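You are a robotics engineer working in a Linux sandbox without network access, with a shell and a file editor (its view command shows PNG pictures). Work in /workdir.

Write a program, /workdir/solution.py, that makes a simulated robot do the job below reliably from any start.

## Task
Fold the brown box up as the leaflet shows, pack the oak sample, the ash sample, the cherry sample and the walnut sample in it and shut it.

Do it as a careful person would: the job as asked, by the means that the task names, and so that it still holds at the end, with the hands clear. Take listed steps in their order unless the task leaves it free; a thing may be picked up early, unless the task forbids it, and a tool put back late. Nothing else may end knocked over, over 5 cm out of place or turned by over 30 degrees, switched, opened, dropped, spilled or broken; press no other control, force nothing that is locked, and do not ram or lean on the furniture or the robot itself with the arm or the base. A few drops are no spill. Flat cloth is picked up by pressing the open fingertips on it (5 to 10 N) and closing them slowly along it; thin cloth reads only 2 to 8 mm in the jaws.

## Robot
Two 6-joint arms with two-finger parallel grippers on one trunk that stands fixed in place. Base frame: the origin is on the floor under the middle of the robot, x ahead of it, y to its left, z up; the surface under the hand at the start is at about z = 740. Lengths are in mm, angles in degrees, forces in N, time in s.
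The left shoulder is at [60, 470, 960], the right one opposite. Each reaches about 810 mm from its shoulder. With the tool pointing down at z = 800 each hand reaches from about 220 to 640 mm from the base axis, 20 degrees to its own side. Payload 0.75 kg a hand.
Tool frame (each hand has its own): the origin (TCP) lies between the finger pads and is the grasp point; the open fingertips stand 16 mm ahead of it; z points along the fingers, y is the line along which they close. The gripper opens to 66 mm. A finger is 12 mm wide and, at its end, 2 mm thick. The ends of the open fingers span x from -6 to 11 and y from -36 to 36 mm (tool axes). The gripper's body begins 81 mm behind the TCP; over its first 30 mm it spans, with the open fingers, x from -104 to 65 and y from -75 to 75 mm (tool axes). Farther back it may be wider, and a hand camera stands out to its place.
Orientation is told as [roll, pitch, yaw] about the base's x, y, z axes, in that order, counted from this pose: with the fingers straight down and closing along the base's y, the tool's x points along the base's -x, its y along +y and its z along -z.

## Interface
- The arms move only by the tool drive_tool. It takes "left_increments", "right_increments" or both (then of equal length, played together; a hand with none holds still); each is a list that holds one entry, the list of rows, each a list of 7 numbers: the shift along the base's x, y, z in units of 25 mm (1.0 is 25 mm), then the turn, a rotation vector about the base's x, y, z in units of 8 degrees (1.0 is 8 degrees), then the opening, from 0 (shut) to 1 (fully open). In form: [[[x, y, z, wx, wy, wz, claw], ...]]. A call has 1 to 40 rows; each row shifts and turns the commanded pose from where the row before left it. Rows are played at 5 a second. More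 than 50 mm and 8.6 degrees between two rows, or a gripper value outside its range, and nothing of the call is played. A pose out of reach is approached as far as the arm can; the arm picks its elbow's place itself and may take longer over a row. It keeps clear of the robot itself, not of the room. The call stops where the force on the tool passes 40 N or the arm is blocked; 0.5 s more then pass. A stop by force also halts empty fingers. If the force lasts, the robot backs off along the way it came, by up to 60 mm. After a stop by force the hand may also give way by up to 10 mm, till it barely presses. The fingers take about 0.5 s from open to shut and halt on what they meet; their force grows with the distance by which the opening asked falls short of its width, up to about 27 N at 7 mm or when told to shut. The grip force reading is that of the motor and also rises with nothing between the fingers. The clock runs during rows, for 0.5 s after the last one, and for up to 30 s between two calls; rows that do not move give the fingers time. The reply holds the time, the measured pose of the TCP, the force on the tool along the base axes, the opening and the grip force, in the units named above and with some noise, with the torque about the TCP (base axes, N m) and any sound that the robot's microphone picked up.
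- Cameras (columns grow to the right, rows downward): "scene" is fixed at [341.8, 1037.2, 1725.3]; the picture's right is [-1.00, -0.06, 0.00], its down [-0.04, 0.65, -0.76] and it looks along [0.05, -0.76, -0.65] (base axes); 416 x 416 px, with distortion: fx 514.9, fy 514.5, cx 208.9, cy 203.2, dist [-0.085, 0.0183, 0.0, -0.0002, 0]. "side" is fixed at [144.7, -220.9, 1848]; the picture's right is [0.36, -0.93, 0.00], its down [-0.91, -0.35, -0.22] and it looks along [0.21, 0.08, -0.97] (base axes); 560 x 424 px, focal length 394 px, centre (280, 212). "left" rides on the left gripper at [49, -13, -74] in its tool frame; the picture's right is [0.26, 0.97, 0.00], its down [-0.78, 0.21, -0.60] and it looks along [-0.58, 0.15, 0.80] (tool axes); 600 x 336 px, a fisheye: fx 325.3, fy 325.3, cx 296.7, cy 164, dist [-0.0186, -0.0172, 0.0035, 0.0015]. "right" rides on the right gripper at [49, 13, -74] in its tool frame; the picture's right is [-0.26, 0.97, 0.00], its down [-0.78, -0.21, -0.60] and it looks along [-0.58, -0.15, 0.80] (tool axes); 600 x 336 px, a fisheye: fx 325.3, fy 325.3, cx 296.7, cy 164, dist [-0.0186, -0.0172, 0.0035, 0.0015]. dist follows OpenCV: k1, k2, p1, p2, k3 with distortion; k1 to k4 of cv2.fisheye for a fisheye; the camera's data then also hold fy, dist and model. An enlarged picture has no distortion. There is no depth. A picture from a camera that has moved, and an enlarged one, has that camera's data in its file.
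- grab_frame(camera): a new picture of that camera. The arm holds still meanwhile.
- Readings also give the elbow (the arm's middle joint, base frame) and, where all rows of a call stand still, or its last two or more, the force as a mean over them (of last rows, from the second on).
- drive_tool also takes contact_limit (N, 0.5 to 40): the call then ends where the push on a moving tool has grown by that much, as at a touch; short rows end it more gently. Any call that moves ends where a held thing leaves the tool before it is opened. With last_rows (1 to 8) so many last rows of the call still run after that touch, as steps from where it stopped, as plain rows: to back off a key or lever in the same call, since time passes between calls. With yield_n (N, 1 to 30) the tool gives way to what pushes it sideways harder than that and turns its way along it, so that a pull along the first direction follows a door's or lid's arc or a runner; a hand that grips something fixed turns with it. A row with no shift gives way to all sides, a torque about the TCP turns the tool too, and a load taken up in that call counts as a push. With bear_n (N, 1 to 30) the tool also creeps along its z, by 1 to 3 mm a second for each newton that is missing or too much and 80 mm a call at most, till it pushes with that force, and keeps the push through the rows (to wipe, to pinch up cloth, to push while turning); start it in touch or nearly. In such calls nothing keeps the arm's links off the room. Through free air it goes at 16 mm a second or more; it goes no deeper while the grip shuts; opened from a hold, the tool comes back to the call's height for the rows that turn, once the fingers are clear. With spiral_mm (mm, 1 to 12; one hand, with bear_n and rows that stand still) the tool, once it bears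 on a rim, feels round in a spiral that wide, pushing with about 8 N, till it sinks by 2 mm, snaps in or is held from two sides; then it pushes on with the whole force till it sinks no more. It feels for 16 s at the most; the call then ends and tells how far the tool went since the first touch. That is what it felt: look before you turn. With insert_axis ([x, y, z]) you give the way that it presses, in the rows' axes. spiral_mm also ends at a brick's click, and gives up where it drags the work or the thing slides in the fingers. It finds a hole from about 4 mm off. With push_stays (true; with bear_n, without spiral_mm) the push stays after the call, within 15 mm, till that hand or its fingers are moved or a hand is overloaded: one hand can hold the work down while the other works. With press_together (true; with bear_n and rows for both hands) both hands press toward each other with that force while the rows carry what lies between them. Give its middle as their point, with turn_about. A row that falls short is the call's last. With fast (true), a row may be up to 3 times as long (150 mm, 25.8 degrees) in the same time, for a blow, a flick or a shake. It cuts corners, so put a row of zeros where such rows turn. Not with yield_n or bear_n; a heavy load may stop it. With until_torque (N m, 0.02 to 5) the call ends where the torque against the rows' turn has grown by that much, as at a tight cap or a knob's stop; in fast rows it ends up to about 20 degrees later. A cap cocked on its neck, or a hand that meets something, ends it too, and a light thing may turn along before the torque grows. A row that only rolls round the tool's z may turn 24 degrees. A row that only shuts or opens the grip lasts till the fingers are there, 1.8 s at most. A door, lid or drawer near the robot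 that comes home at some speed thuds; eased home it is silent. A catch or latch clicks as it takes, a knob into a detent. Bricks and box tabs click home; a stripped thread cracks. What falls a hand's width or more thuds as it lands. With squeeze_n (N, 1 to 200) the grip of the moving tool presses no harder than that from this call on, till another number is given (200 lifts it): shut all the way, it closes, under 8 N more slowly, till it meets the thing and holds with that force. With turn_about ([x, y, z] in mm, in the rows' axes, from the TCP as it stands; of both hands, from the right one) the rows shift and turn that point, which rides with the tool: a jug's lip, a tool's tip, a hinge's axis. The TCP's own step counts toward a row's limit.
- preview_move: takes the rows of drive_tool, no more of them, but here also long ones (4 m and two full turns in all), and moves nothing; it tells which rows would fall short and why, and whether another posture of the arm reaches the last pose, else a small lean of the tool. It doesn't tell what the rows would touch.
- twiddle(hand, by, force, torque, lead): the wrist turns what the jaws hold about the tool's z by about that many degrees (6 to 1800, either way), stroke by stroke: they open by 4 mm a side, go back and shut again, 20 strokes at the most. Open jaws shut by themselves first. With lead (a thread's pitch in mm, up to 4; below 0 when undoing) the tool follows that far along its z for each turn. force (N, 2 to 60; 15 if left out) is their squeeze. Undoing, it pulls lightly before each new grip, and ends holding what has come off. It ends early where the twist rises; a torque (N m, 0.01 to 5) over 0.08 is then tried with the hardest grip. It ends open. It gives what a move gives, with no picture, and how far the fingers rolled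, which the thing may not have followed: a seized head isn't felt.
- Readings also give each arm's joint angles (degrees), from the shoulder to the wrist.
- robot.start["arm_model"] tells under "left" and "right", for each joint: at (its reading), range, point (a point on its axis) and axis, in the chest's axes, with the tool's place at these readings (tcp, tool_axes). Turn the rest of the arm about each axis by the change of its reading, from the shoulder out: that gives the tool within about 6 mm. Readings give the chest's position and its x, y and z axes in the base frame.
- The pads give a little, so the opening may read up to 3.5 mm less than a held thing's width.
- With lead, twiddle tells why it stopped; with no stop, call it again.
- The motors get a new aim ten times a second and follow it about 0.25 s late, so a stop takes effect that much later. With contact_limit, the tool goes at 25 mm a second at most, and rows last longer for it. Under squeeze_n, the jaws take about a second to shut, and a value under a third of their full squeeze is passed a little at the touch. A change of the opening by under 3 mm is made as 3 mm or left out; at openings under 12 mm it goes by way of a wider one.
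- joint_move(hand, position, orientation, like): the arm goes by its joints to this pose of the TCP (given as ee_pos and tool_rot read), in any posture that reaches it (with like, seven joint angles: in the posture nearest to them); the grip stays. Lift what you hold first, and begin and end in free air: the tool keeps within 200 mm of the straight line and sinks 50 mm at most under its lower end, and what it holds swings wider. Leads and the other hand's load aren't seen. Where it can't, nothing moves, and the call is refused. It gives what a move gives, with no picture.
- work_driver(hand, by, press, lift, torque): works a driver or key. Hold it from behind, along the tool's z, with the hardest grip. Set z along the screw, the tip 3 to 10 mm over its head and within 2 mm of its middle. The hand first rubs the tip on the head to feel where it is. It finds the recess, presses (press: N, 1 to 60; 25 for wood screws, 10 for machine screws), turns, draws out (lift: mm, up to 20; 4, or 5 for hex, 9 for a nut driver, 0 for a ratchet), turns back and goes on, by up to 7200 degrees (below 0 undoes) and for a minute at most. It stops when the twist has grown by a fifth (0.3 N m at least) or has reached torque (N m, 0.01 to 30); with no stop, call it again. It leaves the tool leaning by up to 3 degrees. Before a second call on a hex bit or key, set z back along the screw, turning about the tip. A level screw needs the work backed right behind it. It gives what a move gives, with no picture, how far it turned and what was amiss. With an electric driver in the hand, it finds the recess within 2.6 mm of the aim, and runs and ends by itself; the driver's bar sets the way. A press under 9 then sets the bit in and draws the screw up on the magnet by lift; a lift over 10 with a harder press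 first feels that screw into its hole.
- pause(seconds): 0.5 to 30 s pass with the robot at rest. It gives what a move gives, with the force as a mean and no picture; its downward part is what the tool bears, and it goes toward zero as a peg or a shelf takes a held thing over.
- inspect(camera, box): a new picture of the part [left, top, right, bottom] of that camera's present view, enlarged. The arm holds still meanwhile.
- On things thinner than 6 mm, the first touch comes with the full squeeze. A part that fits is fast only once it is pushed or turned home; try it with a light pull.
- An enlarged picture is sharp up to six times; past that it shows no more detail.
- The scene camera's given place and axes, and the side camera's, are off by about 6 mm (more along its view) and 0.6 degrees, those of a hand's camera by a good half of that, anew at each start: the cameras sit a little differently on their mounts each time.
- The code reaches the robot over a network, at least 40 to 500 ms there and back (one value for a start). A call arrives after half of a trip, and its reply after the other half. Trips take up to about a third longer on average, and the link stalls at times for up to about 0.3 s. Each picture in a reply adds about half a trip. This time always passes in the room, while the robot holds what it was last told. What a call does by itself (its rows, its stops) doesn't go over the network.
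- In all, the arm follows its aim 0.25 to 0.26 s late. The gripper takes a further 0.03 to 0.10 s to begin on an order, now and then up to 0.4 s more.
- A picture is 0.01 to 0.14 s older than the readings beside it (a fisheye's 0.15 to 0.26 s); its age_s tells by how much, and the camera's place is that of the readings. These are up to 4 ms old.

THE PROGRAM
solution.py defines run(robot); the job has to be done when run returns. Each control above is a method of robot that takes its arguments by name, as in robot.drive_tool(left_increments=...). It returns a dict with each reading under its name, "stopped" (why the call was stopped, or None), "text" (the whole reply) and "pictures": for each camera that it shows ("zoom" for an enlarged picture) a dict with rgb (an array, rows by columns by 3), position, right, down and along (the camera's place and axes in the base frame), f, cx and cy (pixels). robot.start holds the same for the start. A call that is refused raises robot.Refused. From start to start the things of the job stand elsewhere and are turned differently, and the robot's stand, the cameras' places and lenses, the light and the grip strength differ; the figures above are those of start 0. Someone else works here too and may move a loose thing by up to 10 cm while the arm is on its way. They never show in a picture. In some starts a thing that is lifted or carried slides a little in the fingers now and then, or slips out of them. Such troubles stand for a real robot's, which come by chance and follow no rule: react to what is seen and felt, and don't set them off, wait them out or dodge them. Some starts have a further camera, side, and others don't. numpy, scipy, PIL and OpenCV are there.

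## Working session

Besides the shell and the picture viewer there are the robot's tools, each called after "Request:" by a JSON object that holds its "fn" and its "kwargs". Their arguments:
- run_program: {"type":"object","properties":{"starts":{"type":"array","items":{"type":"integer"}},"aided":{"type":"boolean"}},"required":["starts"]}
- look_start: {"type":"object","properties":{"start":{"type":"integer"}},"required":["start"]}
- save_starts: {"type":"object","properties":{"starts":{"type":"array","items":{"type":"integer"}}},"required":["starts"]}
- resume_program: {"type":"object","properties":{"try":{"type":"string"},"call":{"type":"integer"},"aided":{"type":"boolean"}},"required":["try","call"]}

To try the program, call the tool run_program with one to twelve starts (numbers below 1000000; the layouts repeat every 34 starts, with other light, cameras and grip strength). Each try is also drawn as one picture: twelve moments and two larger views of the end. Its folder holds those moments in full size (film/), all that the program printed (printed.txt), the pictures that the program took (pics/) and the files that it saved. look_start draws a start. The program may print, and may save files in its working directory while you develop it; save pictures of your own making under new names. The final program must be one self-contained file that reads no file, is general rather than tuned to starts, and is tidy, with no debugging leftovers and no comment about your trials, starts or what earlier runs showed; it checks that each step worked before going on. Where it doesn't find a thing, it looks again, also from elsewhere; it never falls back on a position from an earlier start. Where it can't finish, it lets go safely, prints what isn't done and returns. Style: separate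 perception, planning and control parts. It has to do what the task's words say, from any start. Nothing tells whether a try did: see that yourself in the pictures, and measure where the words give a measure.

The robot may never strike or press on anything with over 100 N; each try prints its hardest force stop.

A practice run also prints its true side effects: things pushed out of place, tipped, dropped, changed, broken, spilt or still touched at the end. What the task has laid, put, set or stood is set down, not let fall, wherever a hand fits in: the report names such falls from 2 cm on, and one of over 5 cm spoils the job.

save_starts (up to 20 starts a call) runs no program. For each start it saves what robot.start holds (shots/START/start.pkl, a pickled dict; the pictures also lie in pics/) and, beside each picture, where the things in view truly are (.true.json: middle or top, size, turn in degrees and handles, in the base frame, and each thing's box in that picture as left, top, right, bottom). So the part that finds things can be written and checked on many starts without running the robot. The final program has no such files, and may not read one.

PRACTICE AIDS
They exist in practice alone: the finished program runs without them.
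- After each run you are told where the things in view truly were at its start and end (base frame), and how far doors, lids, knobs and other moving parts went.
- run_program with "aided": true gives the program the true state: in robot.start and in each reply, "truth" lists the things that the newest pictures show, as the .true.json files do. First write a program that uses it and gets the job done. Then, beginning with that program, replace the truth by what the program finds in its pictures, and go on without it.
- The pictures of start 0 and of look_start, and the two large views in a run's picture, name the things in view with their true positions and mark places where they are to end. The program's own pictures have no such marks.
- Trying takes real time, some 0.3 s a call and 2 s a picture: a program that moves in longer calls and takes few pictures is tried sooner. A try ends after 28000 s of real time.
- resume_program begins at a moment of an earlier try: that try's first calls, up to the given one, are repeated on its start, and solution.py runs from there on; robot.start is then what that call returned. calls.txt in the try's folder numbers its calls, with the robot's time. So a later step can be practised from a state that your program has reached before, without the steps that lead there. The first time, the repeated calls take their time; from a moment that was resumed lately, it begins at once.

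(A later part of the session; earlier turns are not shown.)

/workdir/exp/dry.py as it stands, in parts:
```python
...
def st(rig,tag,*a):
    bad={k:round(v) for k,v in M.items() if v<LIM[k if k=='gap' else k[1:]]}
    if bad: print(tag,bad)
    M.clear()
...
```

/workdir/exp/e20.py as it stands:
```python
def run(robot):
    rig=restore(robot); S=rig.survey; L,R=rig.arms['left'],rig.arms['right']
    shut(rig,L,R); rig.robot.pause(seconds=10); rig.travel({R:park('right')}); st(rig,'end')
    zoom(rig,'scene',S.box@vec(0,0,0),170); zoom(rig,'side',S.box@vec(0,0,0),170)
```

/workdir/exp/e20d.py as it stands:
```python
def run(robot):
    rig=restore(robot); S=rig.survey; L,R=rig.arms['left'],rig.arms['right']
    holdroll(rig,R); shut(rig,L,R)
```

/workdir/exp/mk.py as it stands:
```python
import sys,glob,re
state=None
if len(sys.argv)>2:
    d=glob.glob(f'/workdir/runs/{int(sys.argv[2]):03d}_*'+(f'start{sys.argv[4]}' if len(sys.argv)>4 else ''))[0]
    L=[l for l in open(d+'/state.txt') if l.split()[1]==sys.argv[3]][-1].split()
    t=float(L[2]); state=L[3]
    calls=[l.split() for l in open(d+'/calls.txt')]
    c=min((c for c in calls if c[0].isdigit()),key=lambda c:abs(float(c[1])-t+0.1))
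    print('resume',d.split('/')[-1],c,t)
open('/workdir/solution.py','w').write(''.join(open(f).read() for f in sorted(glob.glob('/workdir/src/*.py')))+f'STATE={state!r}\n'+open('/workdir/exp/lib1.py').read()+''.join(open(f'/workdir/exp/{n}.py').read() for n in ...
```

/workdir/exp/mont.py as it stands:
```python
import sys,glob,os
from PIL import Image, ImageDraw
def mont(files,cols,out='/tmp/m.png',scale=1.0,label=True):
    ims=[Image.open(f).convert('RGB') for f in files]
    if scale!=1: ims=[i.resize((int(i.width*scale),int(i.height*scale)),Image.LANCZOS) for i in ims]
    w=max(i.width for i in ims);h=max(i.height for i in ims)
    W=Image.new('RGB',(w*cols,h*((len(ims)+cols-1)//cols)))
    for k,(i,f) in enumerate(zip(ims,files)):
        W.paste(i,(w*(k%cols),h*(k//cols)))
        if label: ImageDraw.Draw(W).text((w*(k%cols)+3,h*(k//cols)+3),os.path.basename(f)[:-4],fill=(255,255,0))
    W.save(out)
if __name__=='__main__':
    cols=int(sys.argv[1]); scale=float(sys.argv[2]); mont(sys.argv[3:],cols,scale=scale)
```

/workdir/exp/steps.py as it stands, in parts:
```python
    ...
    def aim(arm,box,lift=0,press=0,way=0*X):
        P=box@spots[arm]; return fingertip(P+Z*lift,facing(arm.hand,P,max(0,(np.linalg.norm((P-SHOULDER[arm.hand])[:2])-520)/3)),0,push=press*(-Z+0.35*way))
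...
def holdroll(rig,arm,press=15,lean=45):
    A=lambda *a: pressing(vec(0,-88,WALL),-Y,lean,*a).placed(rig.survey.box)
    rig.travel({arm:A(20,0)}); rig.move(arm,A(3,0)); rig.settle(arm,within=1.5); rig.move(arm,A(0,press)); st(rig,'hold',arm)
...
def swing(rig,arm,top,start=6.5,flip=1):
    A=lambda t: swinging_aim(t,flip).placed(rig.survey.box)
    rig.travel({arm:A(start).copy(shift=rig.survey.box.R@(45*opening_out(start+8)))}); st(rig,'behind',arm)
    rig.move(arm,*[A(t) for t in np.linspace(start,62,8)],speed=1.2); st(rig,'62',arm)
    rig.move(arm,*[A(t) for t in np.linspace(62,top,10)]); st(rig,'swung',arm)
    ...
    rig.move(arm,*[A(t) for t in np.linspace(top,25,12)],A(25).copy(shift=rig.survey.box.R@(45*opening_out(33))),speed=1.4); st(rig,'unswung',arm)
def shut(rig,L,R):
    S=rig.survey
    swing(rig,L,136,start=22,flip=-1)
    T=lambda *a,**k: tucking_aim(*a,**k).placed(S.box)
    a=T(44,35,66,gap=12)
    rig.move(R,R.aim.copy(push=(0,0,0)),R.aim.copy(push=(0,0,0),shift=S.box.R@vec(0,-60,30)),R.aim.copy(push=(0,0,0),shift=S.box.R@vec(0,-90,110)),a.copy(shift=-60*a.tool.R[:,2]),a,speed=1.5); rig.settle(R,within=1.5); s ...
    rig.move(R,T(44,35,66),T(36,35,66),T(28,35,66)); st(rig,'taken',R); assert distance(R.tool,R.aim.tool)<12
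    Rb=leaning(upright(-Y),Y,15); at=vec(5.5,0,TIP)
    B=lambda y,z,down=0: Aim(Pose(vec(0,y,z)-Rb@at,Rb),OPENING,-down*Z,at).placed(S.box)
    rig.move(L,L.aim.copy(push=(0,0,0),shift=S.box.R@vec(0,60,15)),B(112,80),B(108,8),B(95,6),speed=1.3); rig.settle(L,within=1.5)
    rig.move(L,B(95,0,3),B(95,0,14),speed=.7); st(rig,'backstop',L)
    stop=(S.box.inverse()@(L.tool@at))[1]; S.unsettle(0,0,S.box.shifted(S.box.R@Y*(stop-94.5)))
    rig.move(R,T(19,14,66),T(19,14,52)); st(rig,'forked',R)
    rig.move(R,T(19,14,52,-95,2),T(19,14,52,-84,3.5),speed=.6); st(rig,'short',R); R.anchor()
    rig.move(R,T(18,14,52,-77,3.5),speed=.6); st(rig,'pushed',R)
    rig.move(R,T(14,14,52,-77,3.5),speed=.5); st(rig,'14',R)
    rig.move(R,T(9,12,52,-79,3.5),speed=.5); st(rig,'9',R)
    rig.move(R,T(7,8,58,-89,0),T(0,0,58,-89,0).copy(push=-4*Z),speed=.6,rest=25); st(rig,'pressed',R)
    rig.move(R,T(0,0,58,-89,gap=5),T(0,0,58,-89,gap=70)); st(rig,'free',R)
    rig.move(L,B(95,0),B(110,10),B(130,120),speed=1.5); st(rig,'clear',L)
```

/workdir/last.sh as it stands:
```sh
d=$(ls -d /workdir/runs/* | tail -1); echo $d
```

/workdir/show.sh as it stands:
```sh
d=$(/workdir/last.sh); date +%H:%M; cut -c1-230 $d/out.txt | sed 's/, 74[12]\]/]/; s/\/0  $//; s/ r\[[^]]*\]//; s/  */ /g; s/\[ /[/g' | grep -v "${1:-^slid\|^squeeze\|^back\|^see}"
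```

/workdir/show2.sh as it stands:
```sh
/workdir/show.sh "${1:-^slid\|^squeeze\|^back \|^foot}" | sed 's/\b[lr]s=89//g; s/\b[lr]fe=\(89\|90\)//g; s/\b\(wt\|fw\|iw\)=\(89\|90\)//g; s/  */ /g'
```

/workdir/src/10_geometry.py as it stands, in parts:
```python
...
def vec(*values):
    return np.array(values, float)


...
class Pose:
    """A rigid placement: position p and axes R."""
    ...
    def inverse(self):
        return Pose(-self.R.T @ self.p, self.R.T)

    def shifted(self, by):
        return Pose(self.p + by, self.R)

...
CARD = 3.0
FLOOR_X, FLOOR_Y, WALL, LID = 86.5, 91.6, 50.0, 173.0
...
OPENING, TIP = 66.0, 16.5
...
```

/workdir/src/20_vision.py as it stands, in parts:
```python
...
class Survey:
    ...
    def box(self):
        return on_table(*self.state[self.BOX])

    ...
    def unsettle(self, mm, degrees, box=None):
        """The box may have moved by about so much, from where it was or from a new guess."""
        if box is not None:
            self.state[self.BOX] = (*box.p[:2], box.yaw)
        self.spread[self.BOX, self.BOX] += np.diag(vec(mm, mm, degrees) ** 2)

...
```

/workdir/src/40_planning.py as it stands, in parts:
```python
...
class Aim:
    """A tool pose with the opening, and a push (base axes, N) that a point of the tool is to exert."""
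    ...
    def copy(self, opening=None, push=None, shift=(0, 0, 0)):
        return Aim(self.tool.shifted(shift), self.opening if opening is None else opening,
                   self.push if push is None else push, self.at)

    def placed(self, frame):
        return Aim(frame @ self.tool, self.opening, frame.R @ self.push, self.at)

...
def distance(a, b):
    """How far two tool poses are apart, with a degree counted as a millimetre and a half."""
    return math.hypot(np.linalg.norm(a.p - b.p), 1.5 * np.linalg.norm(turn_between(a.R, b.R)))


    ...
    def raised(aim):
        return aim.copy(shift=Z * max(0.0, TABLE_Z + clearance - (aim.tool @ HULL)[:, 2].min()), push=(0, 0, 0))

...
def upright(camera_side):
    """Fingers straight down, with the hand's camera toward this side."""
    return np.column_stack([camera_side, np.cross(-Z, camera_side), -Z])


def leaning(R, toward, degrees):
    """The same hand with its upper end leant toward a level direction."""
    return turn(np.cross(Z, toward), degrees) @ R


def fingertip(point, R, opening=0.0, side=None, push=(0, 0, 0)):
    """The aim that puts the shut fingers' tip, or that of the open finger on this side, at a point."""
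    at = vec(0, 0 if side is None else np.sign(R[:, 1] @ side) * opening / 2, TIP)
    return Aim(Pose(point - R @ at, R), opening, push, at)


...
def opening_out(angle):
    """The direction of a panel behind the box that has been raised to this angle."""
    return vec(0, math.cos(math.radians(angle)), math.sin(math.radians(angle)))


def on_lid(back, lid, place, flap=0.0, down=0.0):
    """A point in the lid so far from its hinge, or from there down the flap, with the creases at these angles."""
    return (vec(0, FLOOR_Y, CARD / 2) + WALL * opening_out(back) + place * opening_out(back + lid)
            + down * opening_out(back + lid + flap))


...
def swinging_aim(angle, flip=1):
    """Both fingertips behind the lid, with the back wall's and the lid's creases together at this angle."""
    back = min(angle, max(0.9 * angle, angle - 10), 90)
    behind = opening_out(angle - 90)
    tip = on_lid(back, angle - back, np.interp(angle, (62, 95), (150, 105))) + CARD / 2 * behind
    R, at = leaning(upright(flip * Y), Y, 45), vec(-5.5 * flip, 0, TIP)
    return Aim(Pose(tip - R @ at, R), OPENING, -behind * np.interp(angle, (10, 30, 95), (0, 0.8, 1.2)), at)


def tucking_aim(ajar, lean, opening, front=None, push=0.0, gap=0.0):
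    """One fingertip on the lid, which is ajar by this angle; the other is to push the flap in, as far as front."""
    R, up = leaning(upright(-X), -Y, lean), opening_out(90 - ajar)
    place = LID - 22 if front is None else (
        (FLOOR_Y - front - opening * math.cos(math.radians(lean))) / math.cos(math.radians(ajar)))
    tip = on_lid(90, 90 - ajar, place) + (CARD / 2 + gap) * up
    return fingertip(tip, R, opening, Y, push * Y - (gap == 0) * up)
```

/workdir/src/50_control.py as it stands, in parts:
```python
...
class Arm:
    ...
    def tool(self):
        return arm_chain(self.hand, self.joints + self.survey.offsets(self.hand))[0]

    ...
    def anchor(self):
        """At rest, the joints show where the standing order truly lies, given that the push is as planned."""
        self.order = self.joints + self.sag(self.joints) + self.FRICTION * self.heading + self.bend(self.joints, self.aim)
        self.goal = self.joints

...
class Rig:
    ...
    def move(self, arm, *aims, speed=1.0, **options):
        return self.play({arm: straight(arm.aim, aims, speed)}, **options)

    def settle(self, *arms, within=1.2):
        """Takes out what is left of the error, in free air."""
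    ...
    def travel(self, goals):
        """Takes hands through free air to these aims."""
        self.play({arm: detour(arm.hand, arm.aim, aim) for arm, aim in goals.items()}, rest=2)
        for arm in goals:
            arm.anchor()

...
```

Request:
{"fn": "resume_program", "kwargs": {"try": "042_start0", "call": 120, "aided": true}}

```text
start 0: the program ran to its end; ended at 627 s after 124 calls; force stops 0; side effects: none; picture: runs/047_start0/film.png
truly, at the start (base frame, mm): brown box middle [342.0, -49.0, 741.0], turned 9.0 degrees; oak sample middle [439.0, 334.0, 750.0], turned 92.0 degrees; brown box inside top [342.0, -47.0, 743.0], turned 9.0 degrees; ash sample middle [270.0, -350.0, 750.0], turned 50.0 degrees; cherry sample middle [660.0, 392.0, 750.0], turned 11.0 degrees; walnut sample middle [548.0, -415.0, 750.0], turned -151.0 degrees; brown box right lid wing middle [407.0, 195.0, 741.0], turned to 0.0 degrees (shut 90.0, open 0.0); brown box right back ear middle [435.0, 83.0, 741.0], turned to 0.0 degrees (shut 90.0, open 0.0); brown box lid middle [308.0, 177.0, 741.0], turned to 0.0 degrees (shut 90.0, open 0.0); brown box back wall middle [325.0, 66.0, 741.0], turned to -0.0 degrees (shut 90.0, open 0.0); brown box inner wall middle [369.0, -220.0, 741.0], turned to 0.0 degrees (shut 90.0, open 0.0); brown box wall top middle [365.0, -192.0, 741.0], turned to -0.0 degrees (shut 90.0, open 0.0); brown box front wall middle [360.0, -164.0, 741.0], turned to -0.0 degrees (shut 90.0, open 0.0); brown box right front ear middle [471.0, -148.0, 741.0], turned to -0.0 degrees (shut 90.0, open 0.0); brown box lid flap middle [291.0, 282.0, 741.0], turned to 0.0 degrees (shut 90.0, open 0.0); brown box right side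 middle [453.0, -32.0, 741.0], turned to 0.0 degrees (shut 90.0, open 0.0)
truly, at the end (base frame, mm): brown box middle [398.0, -62.0, 741.0], turned 4.0 degrees; oak sample middle [457.0, 340.0, 750.0], turned 117.0 degrees; brown box inside top [398.0, -60.0, 743.0], turned 4.0 degrees; ash sample middle [270.0, -350.0, 750.0], turned 50.0 degrees; cherry sample middle [660.0, 392.0, 750.0], turned 11.0 degrees; walnut sample middle [548.0, -415.0, 750.0], turned -151.0 degrees; brown box lid middle [392.0, 38.0, 863.0], turned to 55.5 degrees (shut 90.0, open 0.0); brown box right lid wing middle [472.0, 24.0, 861.0], turned to 98.0 degrees (shut 90.0, open 0.0); brown box left lid wing middle [312.0, 13.0, 861.0], turned to 92.1 degrees (shut 90.0, open 0.0); brown box lid flap middle [393.0, 17.0, 967.0], turned to -21.6 degrees (shut 90.0, open 0.0); brown box back wall middle [392.0, 46.0, 761.0], turned to 50.2 degrees (shut 90.0, open 0.0); brown box right back ear middle [451.0, 31.0, 767.0], turned to 87.6 degrees (shut 90.0, open 0.0); brown box left back ear middle [334.0, 24.0, 767.0], turned to 86.5 degrees (shut 90.0, open 0.0); brown box right side middle [485.0, -56.0, 767.0], turned to 89.3 degrees (shut 90.0, open 0.0); brown box left side middle [312.0, -67.0, 767.0], turned to 89.3 degrees (shut 90.0, open 0.0); brown box wall top middle [404.0, -150.0, 792.0], turned to 89.0 degrees (shut 90.0, open 0.0)
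truly, parts that move: brown box right lid wing turns from 90 (shut) to 0 (open) degrees: 0 at the start, 0 to 172 on the way, 98 at the end; brown box right back ear turns from 90 (shut) to 0 (open) degrees: 0 at the start, -0.8 to 152.5 on the way, 87.6 at the end; brown box lid turns from 90 (shut) to 0 (open) degrees: 0 at the start, -1.1 to 92.7 on the way, 55.5 at the end; brown box back wall turns from 90 (shut) to 0 (open) degrees: -0 at the start, -0.4 to 90.5 on the way, 50.2 at the end; brown box inner wall turns from 90 (shut) to 0 (open) degrees: 0 at the start, 0 to 90.2 on the way, 90.2 at the end; brown box wall top turns from 90 (shut) to 0 (open) degrees: -0 at the start, -0 to 89.2 on the way, 89 at the end; brown box front wall turns from 90 (shut) to 0 (open) degrees: -0 at the start, -0 to 90.5 on the way, 89.4 at the end; brown box right front ear turns from 90 (shut) to 0 (open) degrees: -0 at the start, -0 to 89.6 on the way, 89.6 at the end
```

```bash
cd /workdir; ./show2.sh '^slid\|^squeeze\|^back \|^foot\|^go\|^ear40\|^behind\|^62\|^hold\|^see' | sed 's/ F\[[^]]*\]//'; python3 exp/mont.py 2 1.2 $(./last.sh)/pics/*zoom.png
```

```text
13:53
rolled Q0.1 l at[62.2 244.7 -2.7] err[-9.8 -0.3 -5.7] w30.3 rlw=7 box[397, -56] 3
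rolled Q8.5 l at[70.8 245.7 0.9] err[-1.2 0.7 -2.1] w47.1 rlw=40 box[398, -55] 3
short l at[59.4 244.3 24.6] err[2.4 -0.7 5.1] w66.0 rlw=134 box[398, -55] 3
swept 165 l at[49.3 244.7 5.9] err[-3.4 -0.3 -5. ] w66.0 rlw=172 box[398, -55] 3
released l at[84.4 247.1 29.7] err[-0.7 2.1 -2.4] w66.0 rlw=100 box[398, -55] 3
rolled Q0.1 l at[-62.5 248.4 -2.4] err[9.5 3.4 -5.4] w31.2 llw=10 rlw=100 box[398, -55] 3
rolled Q8.0 l at[-68.4 248.8 0.8] err[3.6 3.8 -2.2] w47.4 llw=44 rlw=100 box[398, -55] 3
short l at[-54.6 246.7 20.4] err[2.5 1.7 0.9] w66.0 llw=141 rlw=100 box[396, -54] 2
swept 165 l at[-50.2 246.3 10.9] err[2.5 1.3 0. ] w66.0 llw=161 rlw=100 box[396, -54] 2
released l at[-86.8 244.3 32.2] err[-1.7 -0.7 0.1] w66.0 llw=94 rlw=100 box[396, -54] 2
rolled Q7.8 l at[-2.8 301. 0.7] err[-2.8 -3.6 -2.3] w49.6 lf=34 llw=94 rlw=100 box[396, -54] 2
short l at[-1.1 318.8 34.6] err[-1.1 -5.1 4.3] w66.0 lf=84 llw=94 rlw=100 box[396, -55] 2
swept 95 l at[-1.4 315. 29.8] err[-1.4 1.6 -1.8] w66.0 lf=89 llw=94 rlw=100 box[396, -55] 2
released l at[1.7 348.8 14.6] err[1.7 6. -4.2] w66.0 lf=44 rlw=100 llw=94 box[396, -55] 2
ear l at[63.2 52. 22.6] err[2.7 0.5 2.7] w46.0 rbe=152 rlw=100 box[396, -55] 2
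ear free rbe=88 rlw=100 box[396, -55] 2
ear l at[-61.6 50.5 22.2] err[-1.1 -1. 2.4] w46.0 lbe=148 rbe=88 llw=94 box[396, -55] 2
ear free lbe=85 rbe=88 llw=94 box[396, -55] 2
pinched l at[1.3 320.7 17.6] err[1.3 -1.3 0.8] w1.9 lf=62 rlw=100 llw=94 rbe=88 box[396, -55] 2
lifted l at[-3.1 194.6 212.2] err[-3.1 -1.4 -0.5] w1.9 lf=38 l=10 rlw=100 llw=94 lbe=87 box[395, -54] 3
lowered l at[3. 286.6 129.4] err[3. -1.9 3.3] w1.9 lf=51 l=2 rlw=100 llw=94 rbe=88 box[396, -54] 2
let go l at[1.3 298.3 171.8] err[1.3 4.1 1. ] w50.1 lf=44 rbe=88 lbe=85 bw=18 box[396, -54] 2
swung l at[-4.4 72.6 156.5] err[-4.4 -2.3 1.3] w65.8 l=10 lf=44 llw=94 rlw=100 bw=90 box[396, -55] 2
unswung l at[0.4 312. 108.9] err[0.4 -0.1 1.7] w66.0 lf=44 l=-1 rbe=88 lbe=85 bw=35 box[396, -55] 2
swung l at[-4.3 16.8 127.4] err[-4.3 -0.4 1.8] w66.0 l=44 llw=94 rlw=100 lf=44 bw=90 lbe=90 box[396, -55] 1
over r at[0.7 -8.4 165.1] err[0.7 -0.8 -1. ] w65.2 lf=44 l=44 llw=94 rlw=100 bw=90 lbe=90 rbe=90 box[397, -57] 1
taken r at[3.1 -42.2 123.8] err[3.1 -1.2 0.1] w65.4 lf=44 l=60 llw=94 rlw=100 bw=90 lbe=90 rbe=90 box[399, -60] 2
backstop l at[0.4 95.5 0.8] err[0.4 0.5 0.8] w65.0 lf=44 bw=90 lbe=90 rbe=90 l=61 rlw=100 llw=94 box[398, -61] 2
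forked r at[1.1 -55.9 101.2] err[1.1 -5.2 -0.9] w53.9 lf=21 bw=86 lbe=89 rbe=89 l=76 llw=94 rlw=100 box[402, -55] 2
short r at[13.6 -49.4 97.1] err[13.6 -16.3 1.1] w55.0 lf=20 bw=86 lbe=89 rbe=89 l=77 llw=94 rlw=100 box[412, -48] 3
pushed r at[14.9 -49.6 89.2] err[14.9 -23.5 -2.2] w56.7 lf=16 bw=86 lbe=89 rbe=89 l=80 llw=93 rlw=100 box[413, -47] 3/1 
14 r at[15.2 -51.3 77.6] err[15.2 -25.1 -4.8] w57.1 lf=9 bw=87 lbe=89 rbe=89 l=84 llw=93 rlw=99 box[413, -46, 743] 3/1 
9 r at[14.8 -52.9 63.7] err[14.8 -25. -8.3] w56.7 lf=-2 bw=87 lbe=89 rbe=89 l=89 llw=93 rlw=99 box[413, -45, 744] 3/1 
pressed r at[7.6 -47.6 50.9] err[7.6 -16.6 -2.1] w59.8 lf=-27 bw=87 rbe=89 lbe=89 l=93 llw=92 box[407, -44] 2
free r at[-7.9 -20.1 123.6] err[-7.9 10.9 0.6] w58.3 bw=86 lf=-52 rbe=89 lbe=89 l=76 llw=92 rlw=98 box[401, -48] -1
clear l at[-0.4 131.3 117.8] err[-0.4 1.3 -2.2] w66.0 lf=-25 l=66 bw=84 llw=92 lbe=89 rbe=89 rlw=98 box[397, -39] 1
end l=56 rlw=98 llw=92 lf=-22 bw=50 rbe=88 lbe=86 box[398, -62] 4
```

```bash
cd /workdir
grep -h "^slid\|^squeeze\|^rolled" runs/047*/out.txt runs/045*/out.txt | cut -c1-150 | sed 's/wt=.*//; s/fw=.*//; s/iw=.*//'
python3 - <<'E'
s=open('src/40_planning.py').read()
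s=s[:s.index('def tucking_aim')]+'''def tucking_aim(ajar, flap, down=28.0, gap=0.0):
    """One fingertip on the lid, which is ajar by this angle, the other so far down the flap, folded to its angle."""
    opening, lid = 52.0, 90 - ajar
    outside = opening_out(lid + flap)
    tip = on_lid(90, lid, LID, flap, down) + CARD / 2 * outside
    drop = (on_lid(90, lid, LID) - tip) @ opening_out(lid) + CARD / 2
    R = leaning(upright(-X), -Y, math.degrees(math.asin(drop / opening)) - ajar)
    push = -opening_out(lid) - outside * np.interp(flap, (45, 90), (0, 125)) / max(down, 24)
    return fingertip(tip + gap * Z, R, opening, -Y, push * (gap == 0))
'''
open('src/40_planning.py','w').write(s)
s=open('exp/steps.py').read()
s=s[:s.index("def shut(")]+"""def shut(rig,L,R):
    S=rig.survey
    swing(rig,L,134,start=22,flip=-1)
    T=lambda *a,**k: tucking_aim(*a,**k).placed(S.box)
    rig.move(R,R.aim.copy(push=(0,0,0)),R.aim.copy(push=(0,0,0),shift=S.box.R@vec(0,-80,60)),speed=1.5,rest=0)
    rig.move(L,*[swinging_aim(t,-1).placed(S.box) for t in np.linspace(134,155,5)],speed=.7); st(rig,'low',L); assert distance(L.tool,L.aim.tool)<9
    a=T(25,40,gap=25)
    rig.travel({R:a.copy(shift=S.box.R@vec(0,-70,20))}); rig.move(R,a,T(25,40,gap=8)); rig.settle(R,within=1.5); st(rig,'over',R)
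    rig.move(R,T(25,40),T(22,46),speed=.7); st(rig,'taken',R); assert distance(R.tool,R.aim.tool)<12
    Rb=leaning(upright(-Y),Y,15); at=vec(5.5,0,TIP)
    B=lambda y,z,down=0: Aim(Pose(vec(0,y,z)-Rb@at,Rb),OPENING,-down*Z,at).placed(S.box)
    rig.move(L,L.aim.copy(push=(0,0,0),shift=S.box.R@vec(0,60,10)),B(112,75),B(108,8),B(95,6),speed=1.3); rig.settle(L,within=1.5)
    rig.move(L,B(95,0,3),B(95,0,14),speed=.7); st(rig,'backstop',L)
    stop=(S.box.inverse()@(L.tool@at))[1]; S.unsettle(0,0,S.box.shifted(S.box.R@Y*(stop-94.5)))
    rig.move(R,T(21,60),T(19.5,75),T(19,90),speed=.6); st(rig,'short',R); R.anchor()
    rig.move(R,T(18,103),speed=.6); st(rig,'pushed',R)
    rig.move(R,T(13,101,26),speed=.5); st(rig,'13',R)
    rig.move(R,T(8,95,17),speed=.5); st(rig,'8',R)
    rig.move(R,T(6,45,12),T(0,0,9).copy(push=-4*Z),speed=.6,rest=25); st(rig,'pressed',R)
    rig.move(R,T(0,0,9,gap=5),T(0,0,9,gap=70)); st(rig,'free',R)
    rig.move(L,B(95,0),B(110,10),B(130,120),speed=1.5); st(rig,'clear',L)
"""
open('exp/steps.py','w').write(s)
s=open('src/40_planning.py').read().replace("np.interp(angle, (62, 95), (150, 105))","np.interp(angle, (62, 95, 150), (150, 105, 85))"); open('src/40_planning.py','w').write(s)
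s=open('exp/e20.py').read().replace("    shut(","    holdroll(rig,R); shut("); open('exp/e20.py','w').write(s)
E
timeout 280 python3 exp/dry.py steps+e20 393 -56 1; python3 exp/mk.py steps+e20 47 raised
```

```text
slid Q4.3 l at[ 71.4 244.6   1.5] err[ 0.4 -0.4 -1.5] r[ 0.2 -0.3 -0.1] F[13.1 -2.1  2.2] w52.6 rs=89 ls=89 
squeeze Q8.3 l at[ 72.6 244.8   1.1] err[ 0.6 -0.2 -1.9] r[ 0.6 -0.3 -0.3] F[ 3.4  4.6 20.3] w50.9 rs=89 ls=89 
rolled Q0.1 l at[ 62.2 244.7  -2.7] err[-9.8 -0.3 -5.7] r[ 1.2  0.6 -0.7] F[ 4.3  0.6 18.8] w30.3 rlw=7 rs=89 ls=89 
slid Q3.6 l at[ 71.  245.6   1.6] err[ 0.   0.6 -1.4] r[ 0.2 -0.2 -0.1] F[12.3 -1.8  0.6] w52.4 rlw=7 rs=89 ls=89 
squeeze Q7.9 l at[ 72.3 245.8   1.1] err[ 0.3  0.8 -1.9] r[ 0.4 -0.4 -0.3] F[ 5.   2.5 18. ] w50.1 rlw=7 rs=89 ls=89 
rolled Q8.5 l at[ 70.8 245.7   0.9] err[-1.2  0.7 -2.1] r[ 0.1 -0.2 -0.2] F[11.5 -1.6 13.5] w47.1 rlw=40 rs=89 ls=89 
slid Q0.6 l at[-71.4 247.7   2. ] err[-0.4  2.7 -1. ] r[0.8 0.5 0. ] F[-12.    3.   10.1] w51.1 rlw=100 rs=89 ls=89 
squeeze Q8.3 l at[-71.7 248.1   1.8] err[ 0.3  3.1 -1.2] r[0.7 0.4 0.4] F[-5.9 -0.6 28.6] w50.5 rlw=100 rs=89 ls=89 
rolled Q0.1 l at[-62.5 248.4  -2.4] err[ 9.5  3.4 -5.4] r[-0.1 -0.3  0.9] F[-1.7 -1.  15.8] w31.2 llw=10 rlw=100 rs=89 ls=89 
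slid Q3.3 l at[-69.8 248.3   2. ] err[ 1.2  3.3 -1. ] r[ 0.5  0.3 -0. ] F[-9.8  3.8  9. ] w52.0 llw=10 rlw=100 rs=89 ls=89 
squeeze Q8.2 l at[-70.6 248.7   1.6] err[ 1.4  3.7 -1.4] r[0.6 0.5 0.5] F[-6.2  0.1 27.5] w50.9 llw=9 rlw=100 rs=89 ls=89 
rolled Q8.0 l at[-68.4 248.8   0.8] err[ 3.6  3.8 -2.2] r[0.1 0.3 0.2] F[-7.5  2.1 23.6] w47.4 llw=44 rlw=100 rs=89 ls=89 
slid Q0.8 l at[ -2.1 303.5   1.9] err[-2.1 -0.1 -1.1] r[ 0.3  0.2 -0.3] F[-0.2  7.7  6.4] w52.4 rlw=100 llw=94 rs=89 ls=89 
squeeze Q8.6 l at[ -2.3 303.7   1.5] err[-2.3 -0.9 -1.5] r[ 0.4  0.3 -0.6] F[ 0.3  5.4 24.9] w52.0 rlw=100 llw=94 rs=89 ls=89 
rolled Q7.8 l at[ -2.8 301.    0.7] err[-2.8 -3.6 -2.3] r[ 0.1 -0.1 -0.3] F[-2.4  6.7 23.9] w49.6 lf=34 llw=94 rlw=100 rs=89 ls=89 
slid Q3.7 l at[ 71.5 244.4   1.3] err[ 0.5 -0.6 -1.7] r[ 0.3 -0.4 -0.1] F[12.8 -1.6  3.5] w52.5 rs=89 ls=89 
squeeze Q8.0 l at[ 71.7 244.6   0.8] err[-0.3 -0.4 -2.2] r[ 0.3 -0.4 -0.2] F[ 2.9  4.1 20.5] w52.4 rs=89 ls=89 
rolled Q7.7 l at[ 68.7 244.3   0.8] err[-3.3 -0.7 -2.2] r[ 0.4 -0.1  0.2] F[11.4 -1.4 19.2] w49.9 rlw=35 rs=89 ls=89 
slid Q1.4 l at[-71.  246.1   1.7] err[-0.   1.1 -1.3] r[0.1 0.6 0.5] F[-11.6   3.9   5.9] w52.2 rlw=84 rs=89 ls=89 
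squeeze Q7.6 l at[-71.3 246.3   1.4] err[ 0.7  1.3 -1.6] r[0.2 0.5 0.7] F[-6.2 -1.5 26.6] w51.8 rlw=84 rs=89 ls=89 
rolled Q0.0 l at[-62.1 247.   -2.3] err[ 9.9  2.  -5.3] r[-0.5 -0.3  1.5] F[-1.1 -2.2 16.5] w33.4 llw=6 rlw=84 rs=89 ls=89 
slid Q4.6 l at[-69.7 248.4   1.6] err[ 1.3  3.4 -1.4] r[0.2 0.4 0.4] F[-10.9   4.5  11.3] w52.5 llw=6 rlw=84 rs=89 ls=89 
squeeze Q8.0 l at[-70.  248.6   1.2] err[ 2.   3.6 -1.8] r[0.1 0.5 0.6] F[-6.6  0.3 33. ] w51.8 llw=6 rlw=84 rs=89 ls=89 
rolled Q7.9 l at[-67.5 248.7   0.6] err[ 4.5  3.7 -2.4] r[-0.1 -0.   0.3] F[-7.8  3.7 24.7] w48.8 llw=40 rlw=84 rs=89 ls=89 
slid Q0.1 l at[ -1.7 304.3   2.1] err[-1.7  0.7 -0.9] r[ 0.5  0.3 -0.4] F[-2.3 10.6  7.6] w50.1 rlw=84 llw=80 rs=89 ls=89 
squeeze Q8.1 l at[ -1.6 304.4   1.6] err[-1.6 -0.2 -1.4] r[ 0.5  0.4 -0.4] F[-0.5  7.3 24.3] w49.9 rlw=84 llw=80 rs=89 ls=89 
rolled Q8.2 l at[ -1.6 302.9   0.8] err[-1.6 -1.7 -2.2] r[ 0.3 -0.1 -0.4] F[ 0.4  7.2 25. ] w47.9 lf=34 llw=80 rlw=84 rs=89 ls=89 
over {'gap': 17}
taken {'gap': 14}
backstop {'gap': 35}
time 66
resume 047_start0 ['217', '551.7', 's', 'pause'] 551.7
```

```bash
cd /workdir; sed -i 's/(150, 105, 85))/(150, 105, 70))/; s/leaning(upright(flip \* Y), Y, 45), vec/leaning(upright(flip * Y), Y, np.interp(angle, (100, 150), (45, 51))), vec/; s/np.interp(angle, (10, 30, 95), (0, 0.8, 1.2))/np.interp(angle, (10, 30, 95, 150), (0, 0.8, 1.2, 1.7))/' src/40_planning.py; timeout 280 python3 exp/dry.py steps+e20 393 -56 1; python3 exp/mk.py steps+e20 47 raised
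```

```text
over {'gap': 42}
taken {'gap': 40}
time 66
resume 047_start0 ['217', '551.7', 's', 'pause'] 551.7
```

Request:
{"fn": "resume_program", "kwargs": {"try": "047_start0", "call": 217, "aided": true}}

```text
start 0: the program ran to its end; ended at 634 s after 34 calls; force stops 0; side effects: none; picture: runs/048_start0/film.png
truly, at the start (base frame, mm): brown box middle [342.0, -49.0, 741.0], turned 9.0 degrees; oak sample middle [439.0, 334.0, 750.0], turned 92.0 degrees; brown box inside top [342.0, -47.0, 743.0], turned 9.0 degrees; ash sample middle [270.0, -350.0, 750.0], turned 50.0 degrees; cherry sample middle [660.0, 392.0, 750.0], turned 11.0 degrees; walnut sample middle [548.0, -415.0, 750.0], turned -151.0 degrees; brown box right lid wing middle [407.0, 195.0, 741.0], turned to 0.0 degrees (shut 90.0, open 0.0); brown box right back ear middle [435.0, 83.0, 741.0], turned to 0.0 degrees (shut 90.0, open 0.0); brown box lid middle [308.0, 177.0, 741.0], turned to 0.0 degrees (shut 90.0, open 0.0); brown box back wall middle [325.0, 66.0, 741.0], turned to -0.0 degrees (shut 90.0, open 0.0); brown box inner wall middle [369.0, -220.0, 741.0], turned to 0.0 degrees (shut 90.0, open 0.0); brown box wall top middle [365.0, -192.0, 741.0], turned to -0.0 degrees (shut 90.0, open 0.0); brown box front wall middle [360.0, -164.0, 741.0], turned to -0.0 degrees (shut 90.0, open 0.0); brown box right front ear middle [471.0, -148.0, 741.0], turned to -0.0 degrees (shut 90.0, open 0.0); brown box lid flap middle [291.0, 282.0, 741.0], turned to 0.0 degrees (shut 90.0, open 0.0); brown box right side middle [453.0, -32.0, 741.0], turned to 0.0 degrees (shut 90.0, open 0.0)
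truly, at the end (base frame, mm): brown box middle [394.0, -64.0, 741.0], turned 2.0 degrees; oak sample middle [457.0, 340.0, 750.0], turned 117.0 degrees; brown box inside top [394.0, -62.0, 743.0], turned 2.0 degrees; ash sample middle [270.0, -350.0, 750.0], turned 50.0 degrees; cherry sample middle [660.0, 392.0, 750.0], turned 11.0 degrees; walnut sample middle [548.0, -415.0, 750.0], turned -151.0 degrees; brown box back wall middle [391.0, 29.0, 767.0], turned to 87.5 degrees (shut 90.0, open 0.0); brown box right back ear middle [450.0, 26.0, 767.0], turned to 89.4 degrees (shut 90.0, open 0.0); brown box left back ear middle [333.0, 22.0, 767.0], turned to 89.4 degrees (shut 90.0, open 0.0); brown box lid middle [394.0, -57.0, 791.0], turned to 92.6 degrees (shut 90.0, open 0.0); brown box right lid wing middle [473.0, -58.0, 772.0], turned to 99.3 degrees (shut 90.0, open 0.0); brown box left lid wing middle [313.0, -63.0, 772.0], turned to 92.9 degrees (shut 90.0, open 0.0); brown box right side middle [481.0, -61.0, 767.0], turned to 89.3 degrees (shut 90.0, open 0.0); brown box left side middle [307.0, -67.0, 767.0], turned to 89.3 degrees (shut 90.0, open 0.0); brown box wall top middle [397.0, -153.0, 792.0], turned to 89.0 degrees (shut 90.0, open 0.0); brown box lid flap middle [397.0, -144.0, 770.0], turned to 87.0 degrees (shut 90.0, open 0.0)
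truly, parts that move: brown box right lid wing turns from 90 (shut) to 0 (open) degrees: 0 at the start, 0 to 172 on the way, 99.3 at the end; brown box right back ear turns from 90 (shut) to 0 (open) degrees: 0 at the start, -0.8 to 152.5 on the way, 89.4 at the end; brown box lid turns from 90 (shut) to 0 (open) degrees: 0 at the start, -1.1 to 92.6 on the way, 92.6 at the end; brown box back wall turns from 90 (shut) to 0 (open) degrees: -0 at the start, -0.4 to 90.5 on the way, 87.5 at the end; brown box inner wall turns from 90 (shut) to 0 (open) degrees: 0 at the start, 0 to 90.2 on the way, 90.2 at the end; brown box wall top turns from 90 (shut) to 0 (open) degrees: -0 at the start, -0 to 89.2 on the way, 89 at the end; brown box front wall turns from 90 (shut) to 0 (open) degrees: -0 at the start, -0 to 90.5 on the way, 89.4 at the end; brown box right front ear turns from 90 (shut) to 0 (open) degrees: -0 at the start, -0 to 90.9 on the way, 89.6 at the end
```

```bash
cd /workdir; ./show2.sh '^slid\|^squeeze\|^back \|^foot\|^go\|^ear40\|^behind\|^62\|^hold\|^see' | sed 's/ F\[[^]]*\]//'; python3 exp/mont.py 2 1.2 $(./last.sh)/pics/*zoom.png
```

```text
13:59
swung l at[-3.3 34.5 112.8] err[-3.3 -2.5 2.6] w66.0 l=42 rfe=91 llw=94 rlw=100 bw=90 lbe=90 lf=44 box[396, -55] 2
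low l at[-3. 26.8 84.7] err[-3. -2. 2.2] w65.8 l=65 bw=90 lf=44 llw=94 rlw=100 lbe=90 rbe=90 box[396, -55] 2
over r at[0.6 -91.1 126.4] err[0.6 1.5 -0.4] w52.4 l=66 lf=44 bw=90 llw=94 rlw=100 lbe=90 rbe=90 box[396, -55] 2
taken r at[2.3 -96.2 105.2] err[2.3 -1.2 -1.1] w52.4 lf=44 l=68 bw=90 llw=94 rlw=100 lbe=90 rbe=90 box[396, -55] 2
backstop l at[1.9 94.5 0.9] err[1.9 -0.5 0.9] w65.5 bw=89 lf=45 rbe=90 lbe=90 l=68 rlw=100 box[395, -56] 2
short r at[-0.1 -79.7 80.5] err[-0.1 2.8 -1.3] w52.8 bw=86 lf=88 rbe=89 lbe=89 l=76 rlw=100 box[396, -56] 2
pushed r at[0.3 -77.7 79. ] err[0.3 -0.8 1.8] w52.9 bw=86 lf=94 rbe=89 lbe=89 l=77 rlw=100 box[396, -56] 2
13 r at[-2.7 -75.1 67.2] err[-2.7 4.3 2.7] w52.9 bw=86 lf=104 rbe=89 lbe=89 l=80 rlw=100 box[393, -56] 2
8 r at[-3.6 -76.9 61.9] err[-3.6 5.2 3.2] w52.9 bw=87 lf=100 rbe=89 l=83 lbe=89 rlw=99 box[392, -55, 743] 2/1 
pressed r at[-2.5 -93. 51.1] err[-2.5 -2.6 -1.9] w52.4 bw=88 lf=87 rbe=89 l=93 lbe=89 rlw=99 box[394, -64] 2
free r at[-1.4 -92. 124.5] err[-1.4 -1.6 1.5] w52.4 bw=88 rbe=89 lbe=89 l=93 lf=87 rlw=99 box[394, -64] 2
clear l at[-0.8 130.9 116.4] err[-0.8 0.9 -3.6] w66.0 l=93 lf=87 bw=88 rbe=89 lbe=89 rlw=99 box[394, -64] 2
end bw=88 rbe=89 lbe=89 l=93 rlw=99 llw=93 lf=87 box[394, -64] 2
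```

View /tmp/m.png

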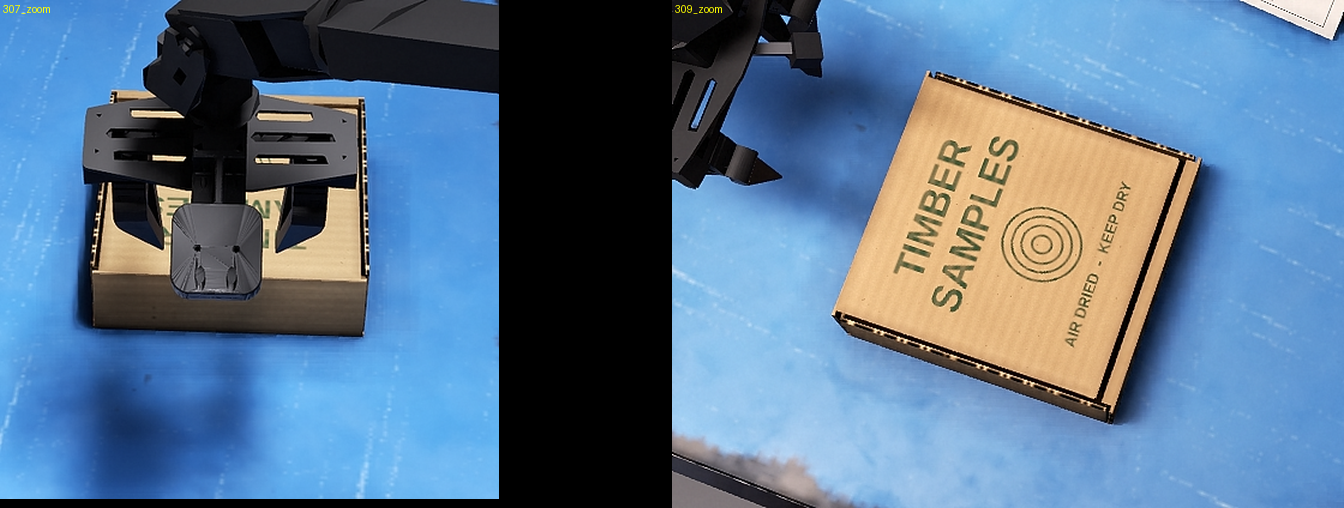

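```bash
cd /workdir
cp -r exp exp_bak_1400; cp -r src src_bak_1400; cat exp/e7.py exp/dev.py; cat shots/0/pics/000_scene.true.json | head -c 1500; ls shots/0 shots/0/pics; grep -h heard runs/048*/out.txt
```

```text
def pinch_aim(C,u,flip,lean,roll,w,inner=-7,lift=0,push=0):
    """inner fingertip at C+inner*u on the card; w = gap that is assumed; """
    ax=np.cross(u,Z); R=turn(ax,roll)@turn(u,lean)@tool_axes(-Z,flip*u)
    at=vec(-5.5*np.sign(R[2,0])*min(1,abs(lean)/8),-flip*w/2,TIP)
    return Aim(Pose(C+inner*u+Z*(CARD+lift)-R@at,R),w,-Z*push,at)
def run(robot):
    rig=Rig(robot); S=rig.survey; L,R=rig.arms['left'],rig.arms['right']
    S.unsettle(3,1,true_box(robot.start)); calibrate(rig)
    rig.travel({L:park('left')})
    zoom(rig,'side',S.box@vec(0,0,0),220)
    dump(rig,'cal')
    C,u=vec(86.5,0,0),X
    A=lambda *a,**k: pinch_aim(C,u,-1,5,*a,**k).placed(S.box)
    print(arm_joints('right',A(0,66).tool))
    rig.travel({R:A(-2.3,66,lift=15)}); st(rig,'hover',R); rig.settle(R); st(rig,'settled',R)
    print(S.absorb(rig.look('right')),np.array(S.quality),S.state[36:])
    rig.move(R,A(-2.3,66,lift=4)); rig.settle(R); st(rig,'low',R)
    for f in (5,10,15): rig.move(R,A(-2.3,66,push=f)); st(rig,f'press{f}',R)
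    dump(rig,'press')
    rig.move(R,A(-2.3,66,push=15).copy(opening=45),squeeze_n=8,rest=5); st(rig,'squeeze',R)
    w=R.width; rig.look('right')
    for roll in (3,10,20,30,40):
        rig.move(R,A(roll,w,push=15).copy(opening=45),speed=0.7); st(rig,f'roll{roll}',R)
    zoom(rig,'scene',S.box@vec(86,0,20),120)
    dump(rig,'rolled')
    rig.move(R,A(40,66,push=15),rest=3); st(rig,'open',R)
    rig.move(R,A(0,66,push=15)); st(rig,'back',R)
    dump(rig,'back')
import sys,glob,json,pickle,os
for _f in sorted(glob.glob('/workdir/src/*.py')): exec(compile(open(_f).read(),_f,'exec'))
from PIL import Image
np.set_printoptions(precision=1, suppress=True, linewidth=200)
def loadview(png,joints=None):
    c=json.load(open(png[:-4]+'.json')); c['rgb']=np.array(Image.open(png).convert('RGB')); return View(c,png.split('_')[-1][:-4],joints)
def truth(s):
    th={}
    for f in glob.glob(f'/workdir/shots/{s}/pics/*.true.json'):
        for t in json.load(open(f))['things']: th.setdefault(t['name'],t)
    return th
def truebox(th):
    if isinstance(th,list): th={t['name']:t for t in th}
    b=th['brown box']; A=[[0,0]];Bp=[b['centre'][:2]]
    ref={'lid':(0,228.2),'lid flap':(0,335.1),'inner wall':(0,-173),'front wall':(0,-116.7),'back wall':(0,116.7),'right side':(111.7,0),'left side':(-111.7,0),'right front ear':(111.6,-117.4),'left front ear':(-111.6,-117.4),'right back ear':(111.6,116.2),'left back ear':(-111.6,116.2),'right lid wing':(101.5,231.5),'left lid wing':(-101.5,231.5)}
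    for n,p in ref.items():
        t=th.get('brown box '+n)
        if t and t['centre'][2]<743: A.append(p);Bp.append(t['centre'][:2])
    if len(A)<4: return on_table(*b['centre'][:2],b['yaw'])
    A=np.array(A,float);Bp=np.array(Bp); a=A-A.mean(0);c=Bp-Bp.mean(0)
    y=np.degrees(np.arctan2((a[:,0]*c[:,1]-a[:,1]*c[:,0]).sum(),(a*c).sum()))
    return on_table(*(Bp.mean(0)-turn(Z,y)[:2,:2]@A.mean(0)),y)
def loadlog(f):
    out=[]
    with open(f,'rb') as fh:
        while True:
            try: out.append(pickle.load(fh))
            except EOFError: return out
def rundir(n): return glob.glob(f'/workdir/runs/{int(n):03d}_*')[0]
{"time_s": 0.0, "things": [{"name": "brown box", "centre": [342.0, -49.0, 741.0], "size": [173.0, 183.0, 3.0], "yaw": 9.0, "tilt": 0, "foot_top_z": [740.0, 743.0], "box": [197, 195, 265, 242]}, {"name": "oak sample", "centre": [439.0, 334.0, 750.0], "size": [66.0, 46.0, 20.0], "yaw": 92.0, "tilt": 0, "foot_top_z": [740.0, 760.0], "box": [168, 311, 191, 341]}, {"name": "brown box inside", "top": [342.0, -47.0, 743.0], "size": [146.0, 146.0], "yaw": 9.0}, {"name": "ash sample", "centre": [270.0, -350.0, 750.0], "size": [66.0, 46.0, 20.0], "yaw": 50.0, "tilt": 0, "foot_top_z": [740.0, 760.0], "box": [243, 149, 266, 163]}, {"name": "cherry sample", "centre": [660.0, 392.0, 750.0], "size": [66.0, 46.0, 20.0], "yaw": 11.0, "tilt": 0, "foot_top_z": [740.0, 760.0], "box": [60, 327, 94, 353]}, {"name": "walnut sample", "centre": [548.0, -415.0, 750.0], "size": [66.0, 46.0, 20.0], "yaw": -151.0, "tilt": 0, "foot_top_z": [740.0, 760.0], "box": [161, 131, 183, 143]}, {"name": "brown box right lid wing", "centre": [407.0, 195.0, 741.0], "handles": [[420.0, 209.0, 741.0]], "moves": "turns", "axis": [0.15, -0.99, 0.0], "pivot": [389.0, 189.0, 741.0], "now": 0.0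, "shut_open": [90.0, 0.0], "box": [189, 257, 210, 307]}, {"name": "brown box right back ear", "centre": [435.0, 83.0, 741.0], "handles": [[427.0, 103.0, 741.0]], "moves": "turns", "axis": [0.99, 0.15, 0.0], "pivot": [440.0, 55.0, 741.0], "now": 0.0, "shut_open": [90.0, 0.0], "box": [183, 241, 201, 258]}, {"name": "brown box lid", "ceshots/0:
pics
start.pkl

shots/0/pics:
000_left.json
000_left.png
000_left.true.json
000_right.json
000_right.png
000_right.true.json
000_scene.json
000_scene.png
000_scene.true.json
000_side.json
000_side.png
000_side.true.json
```

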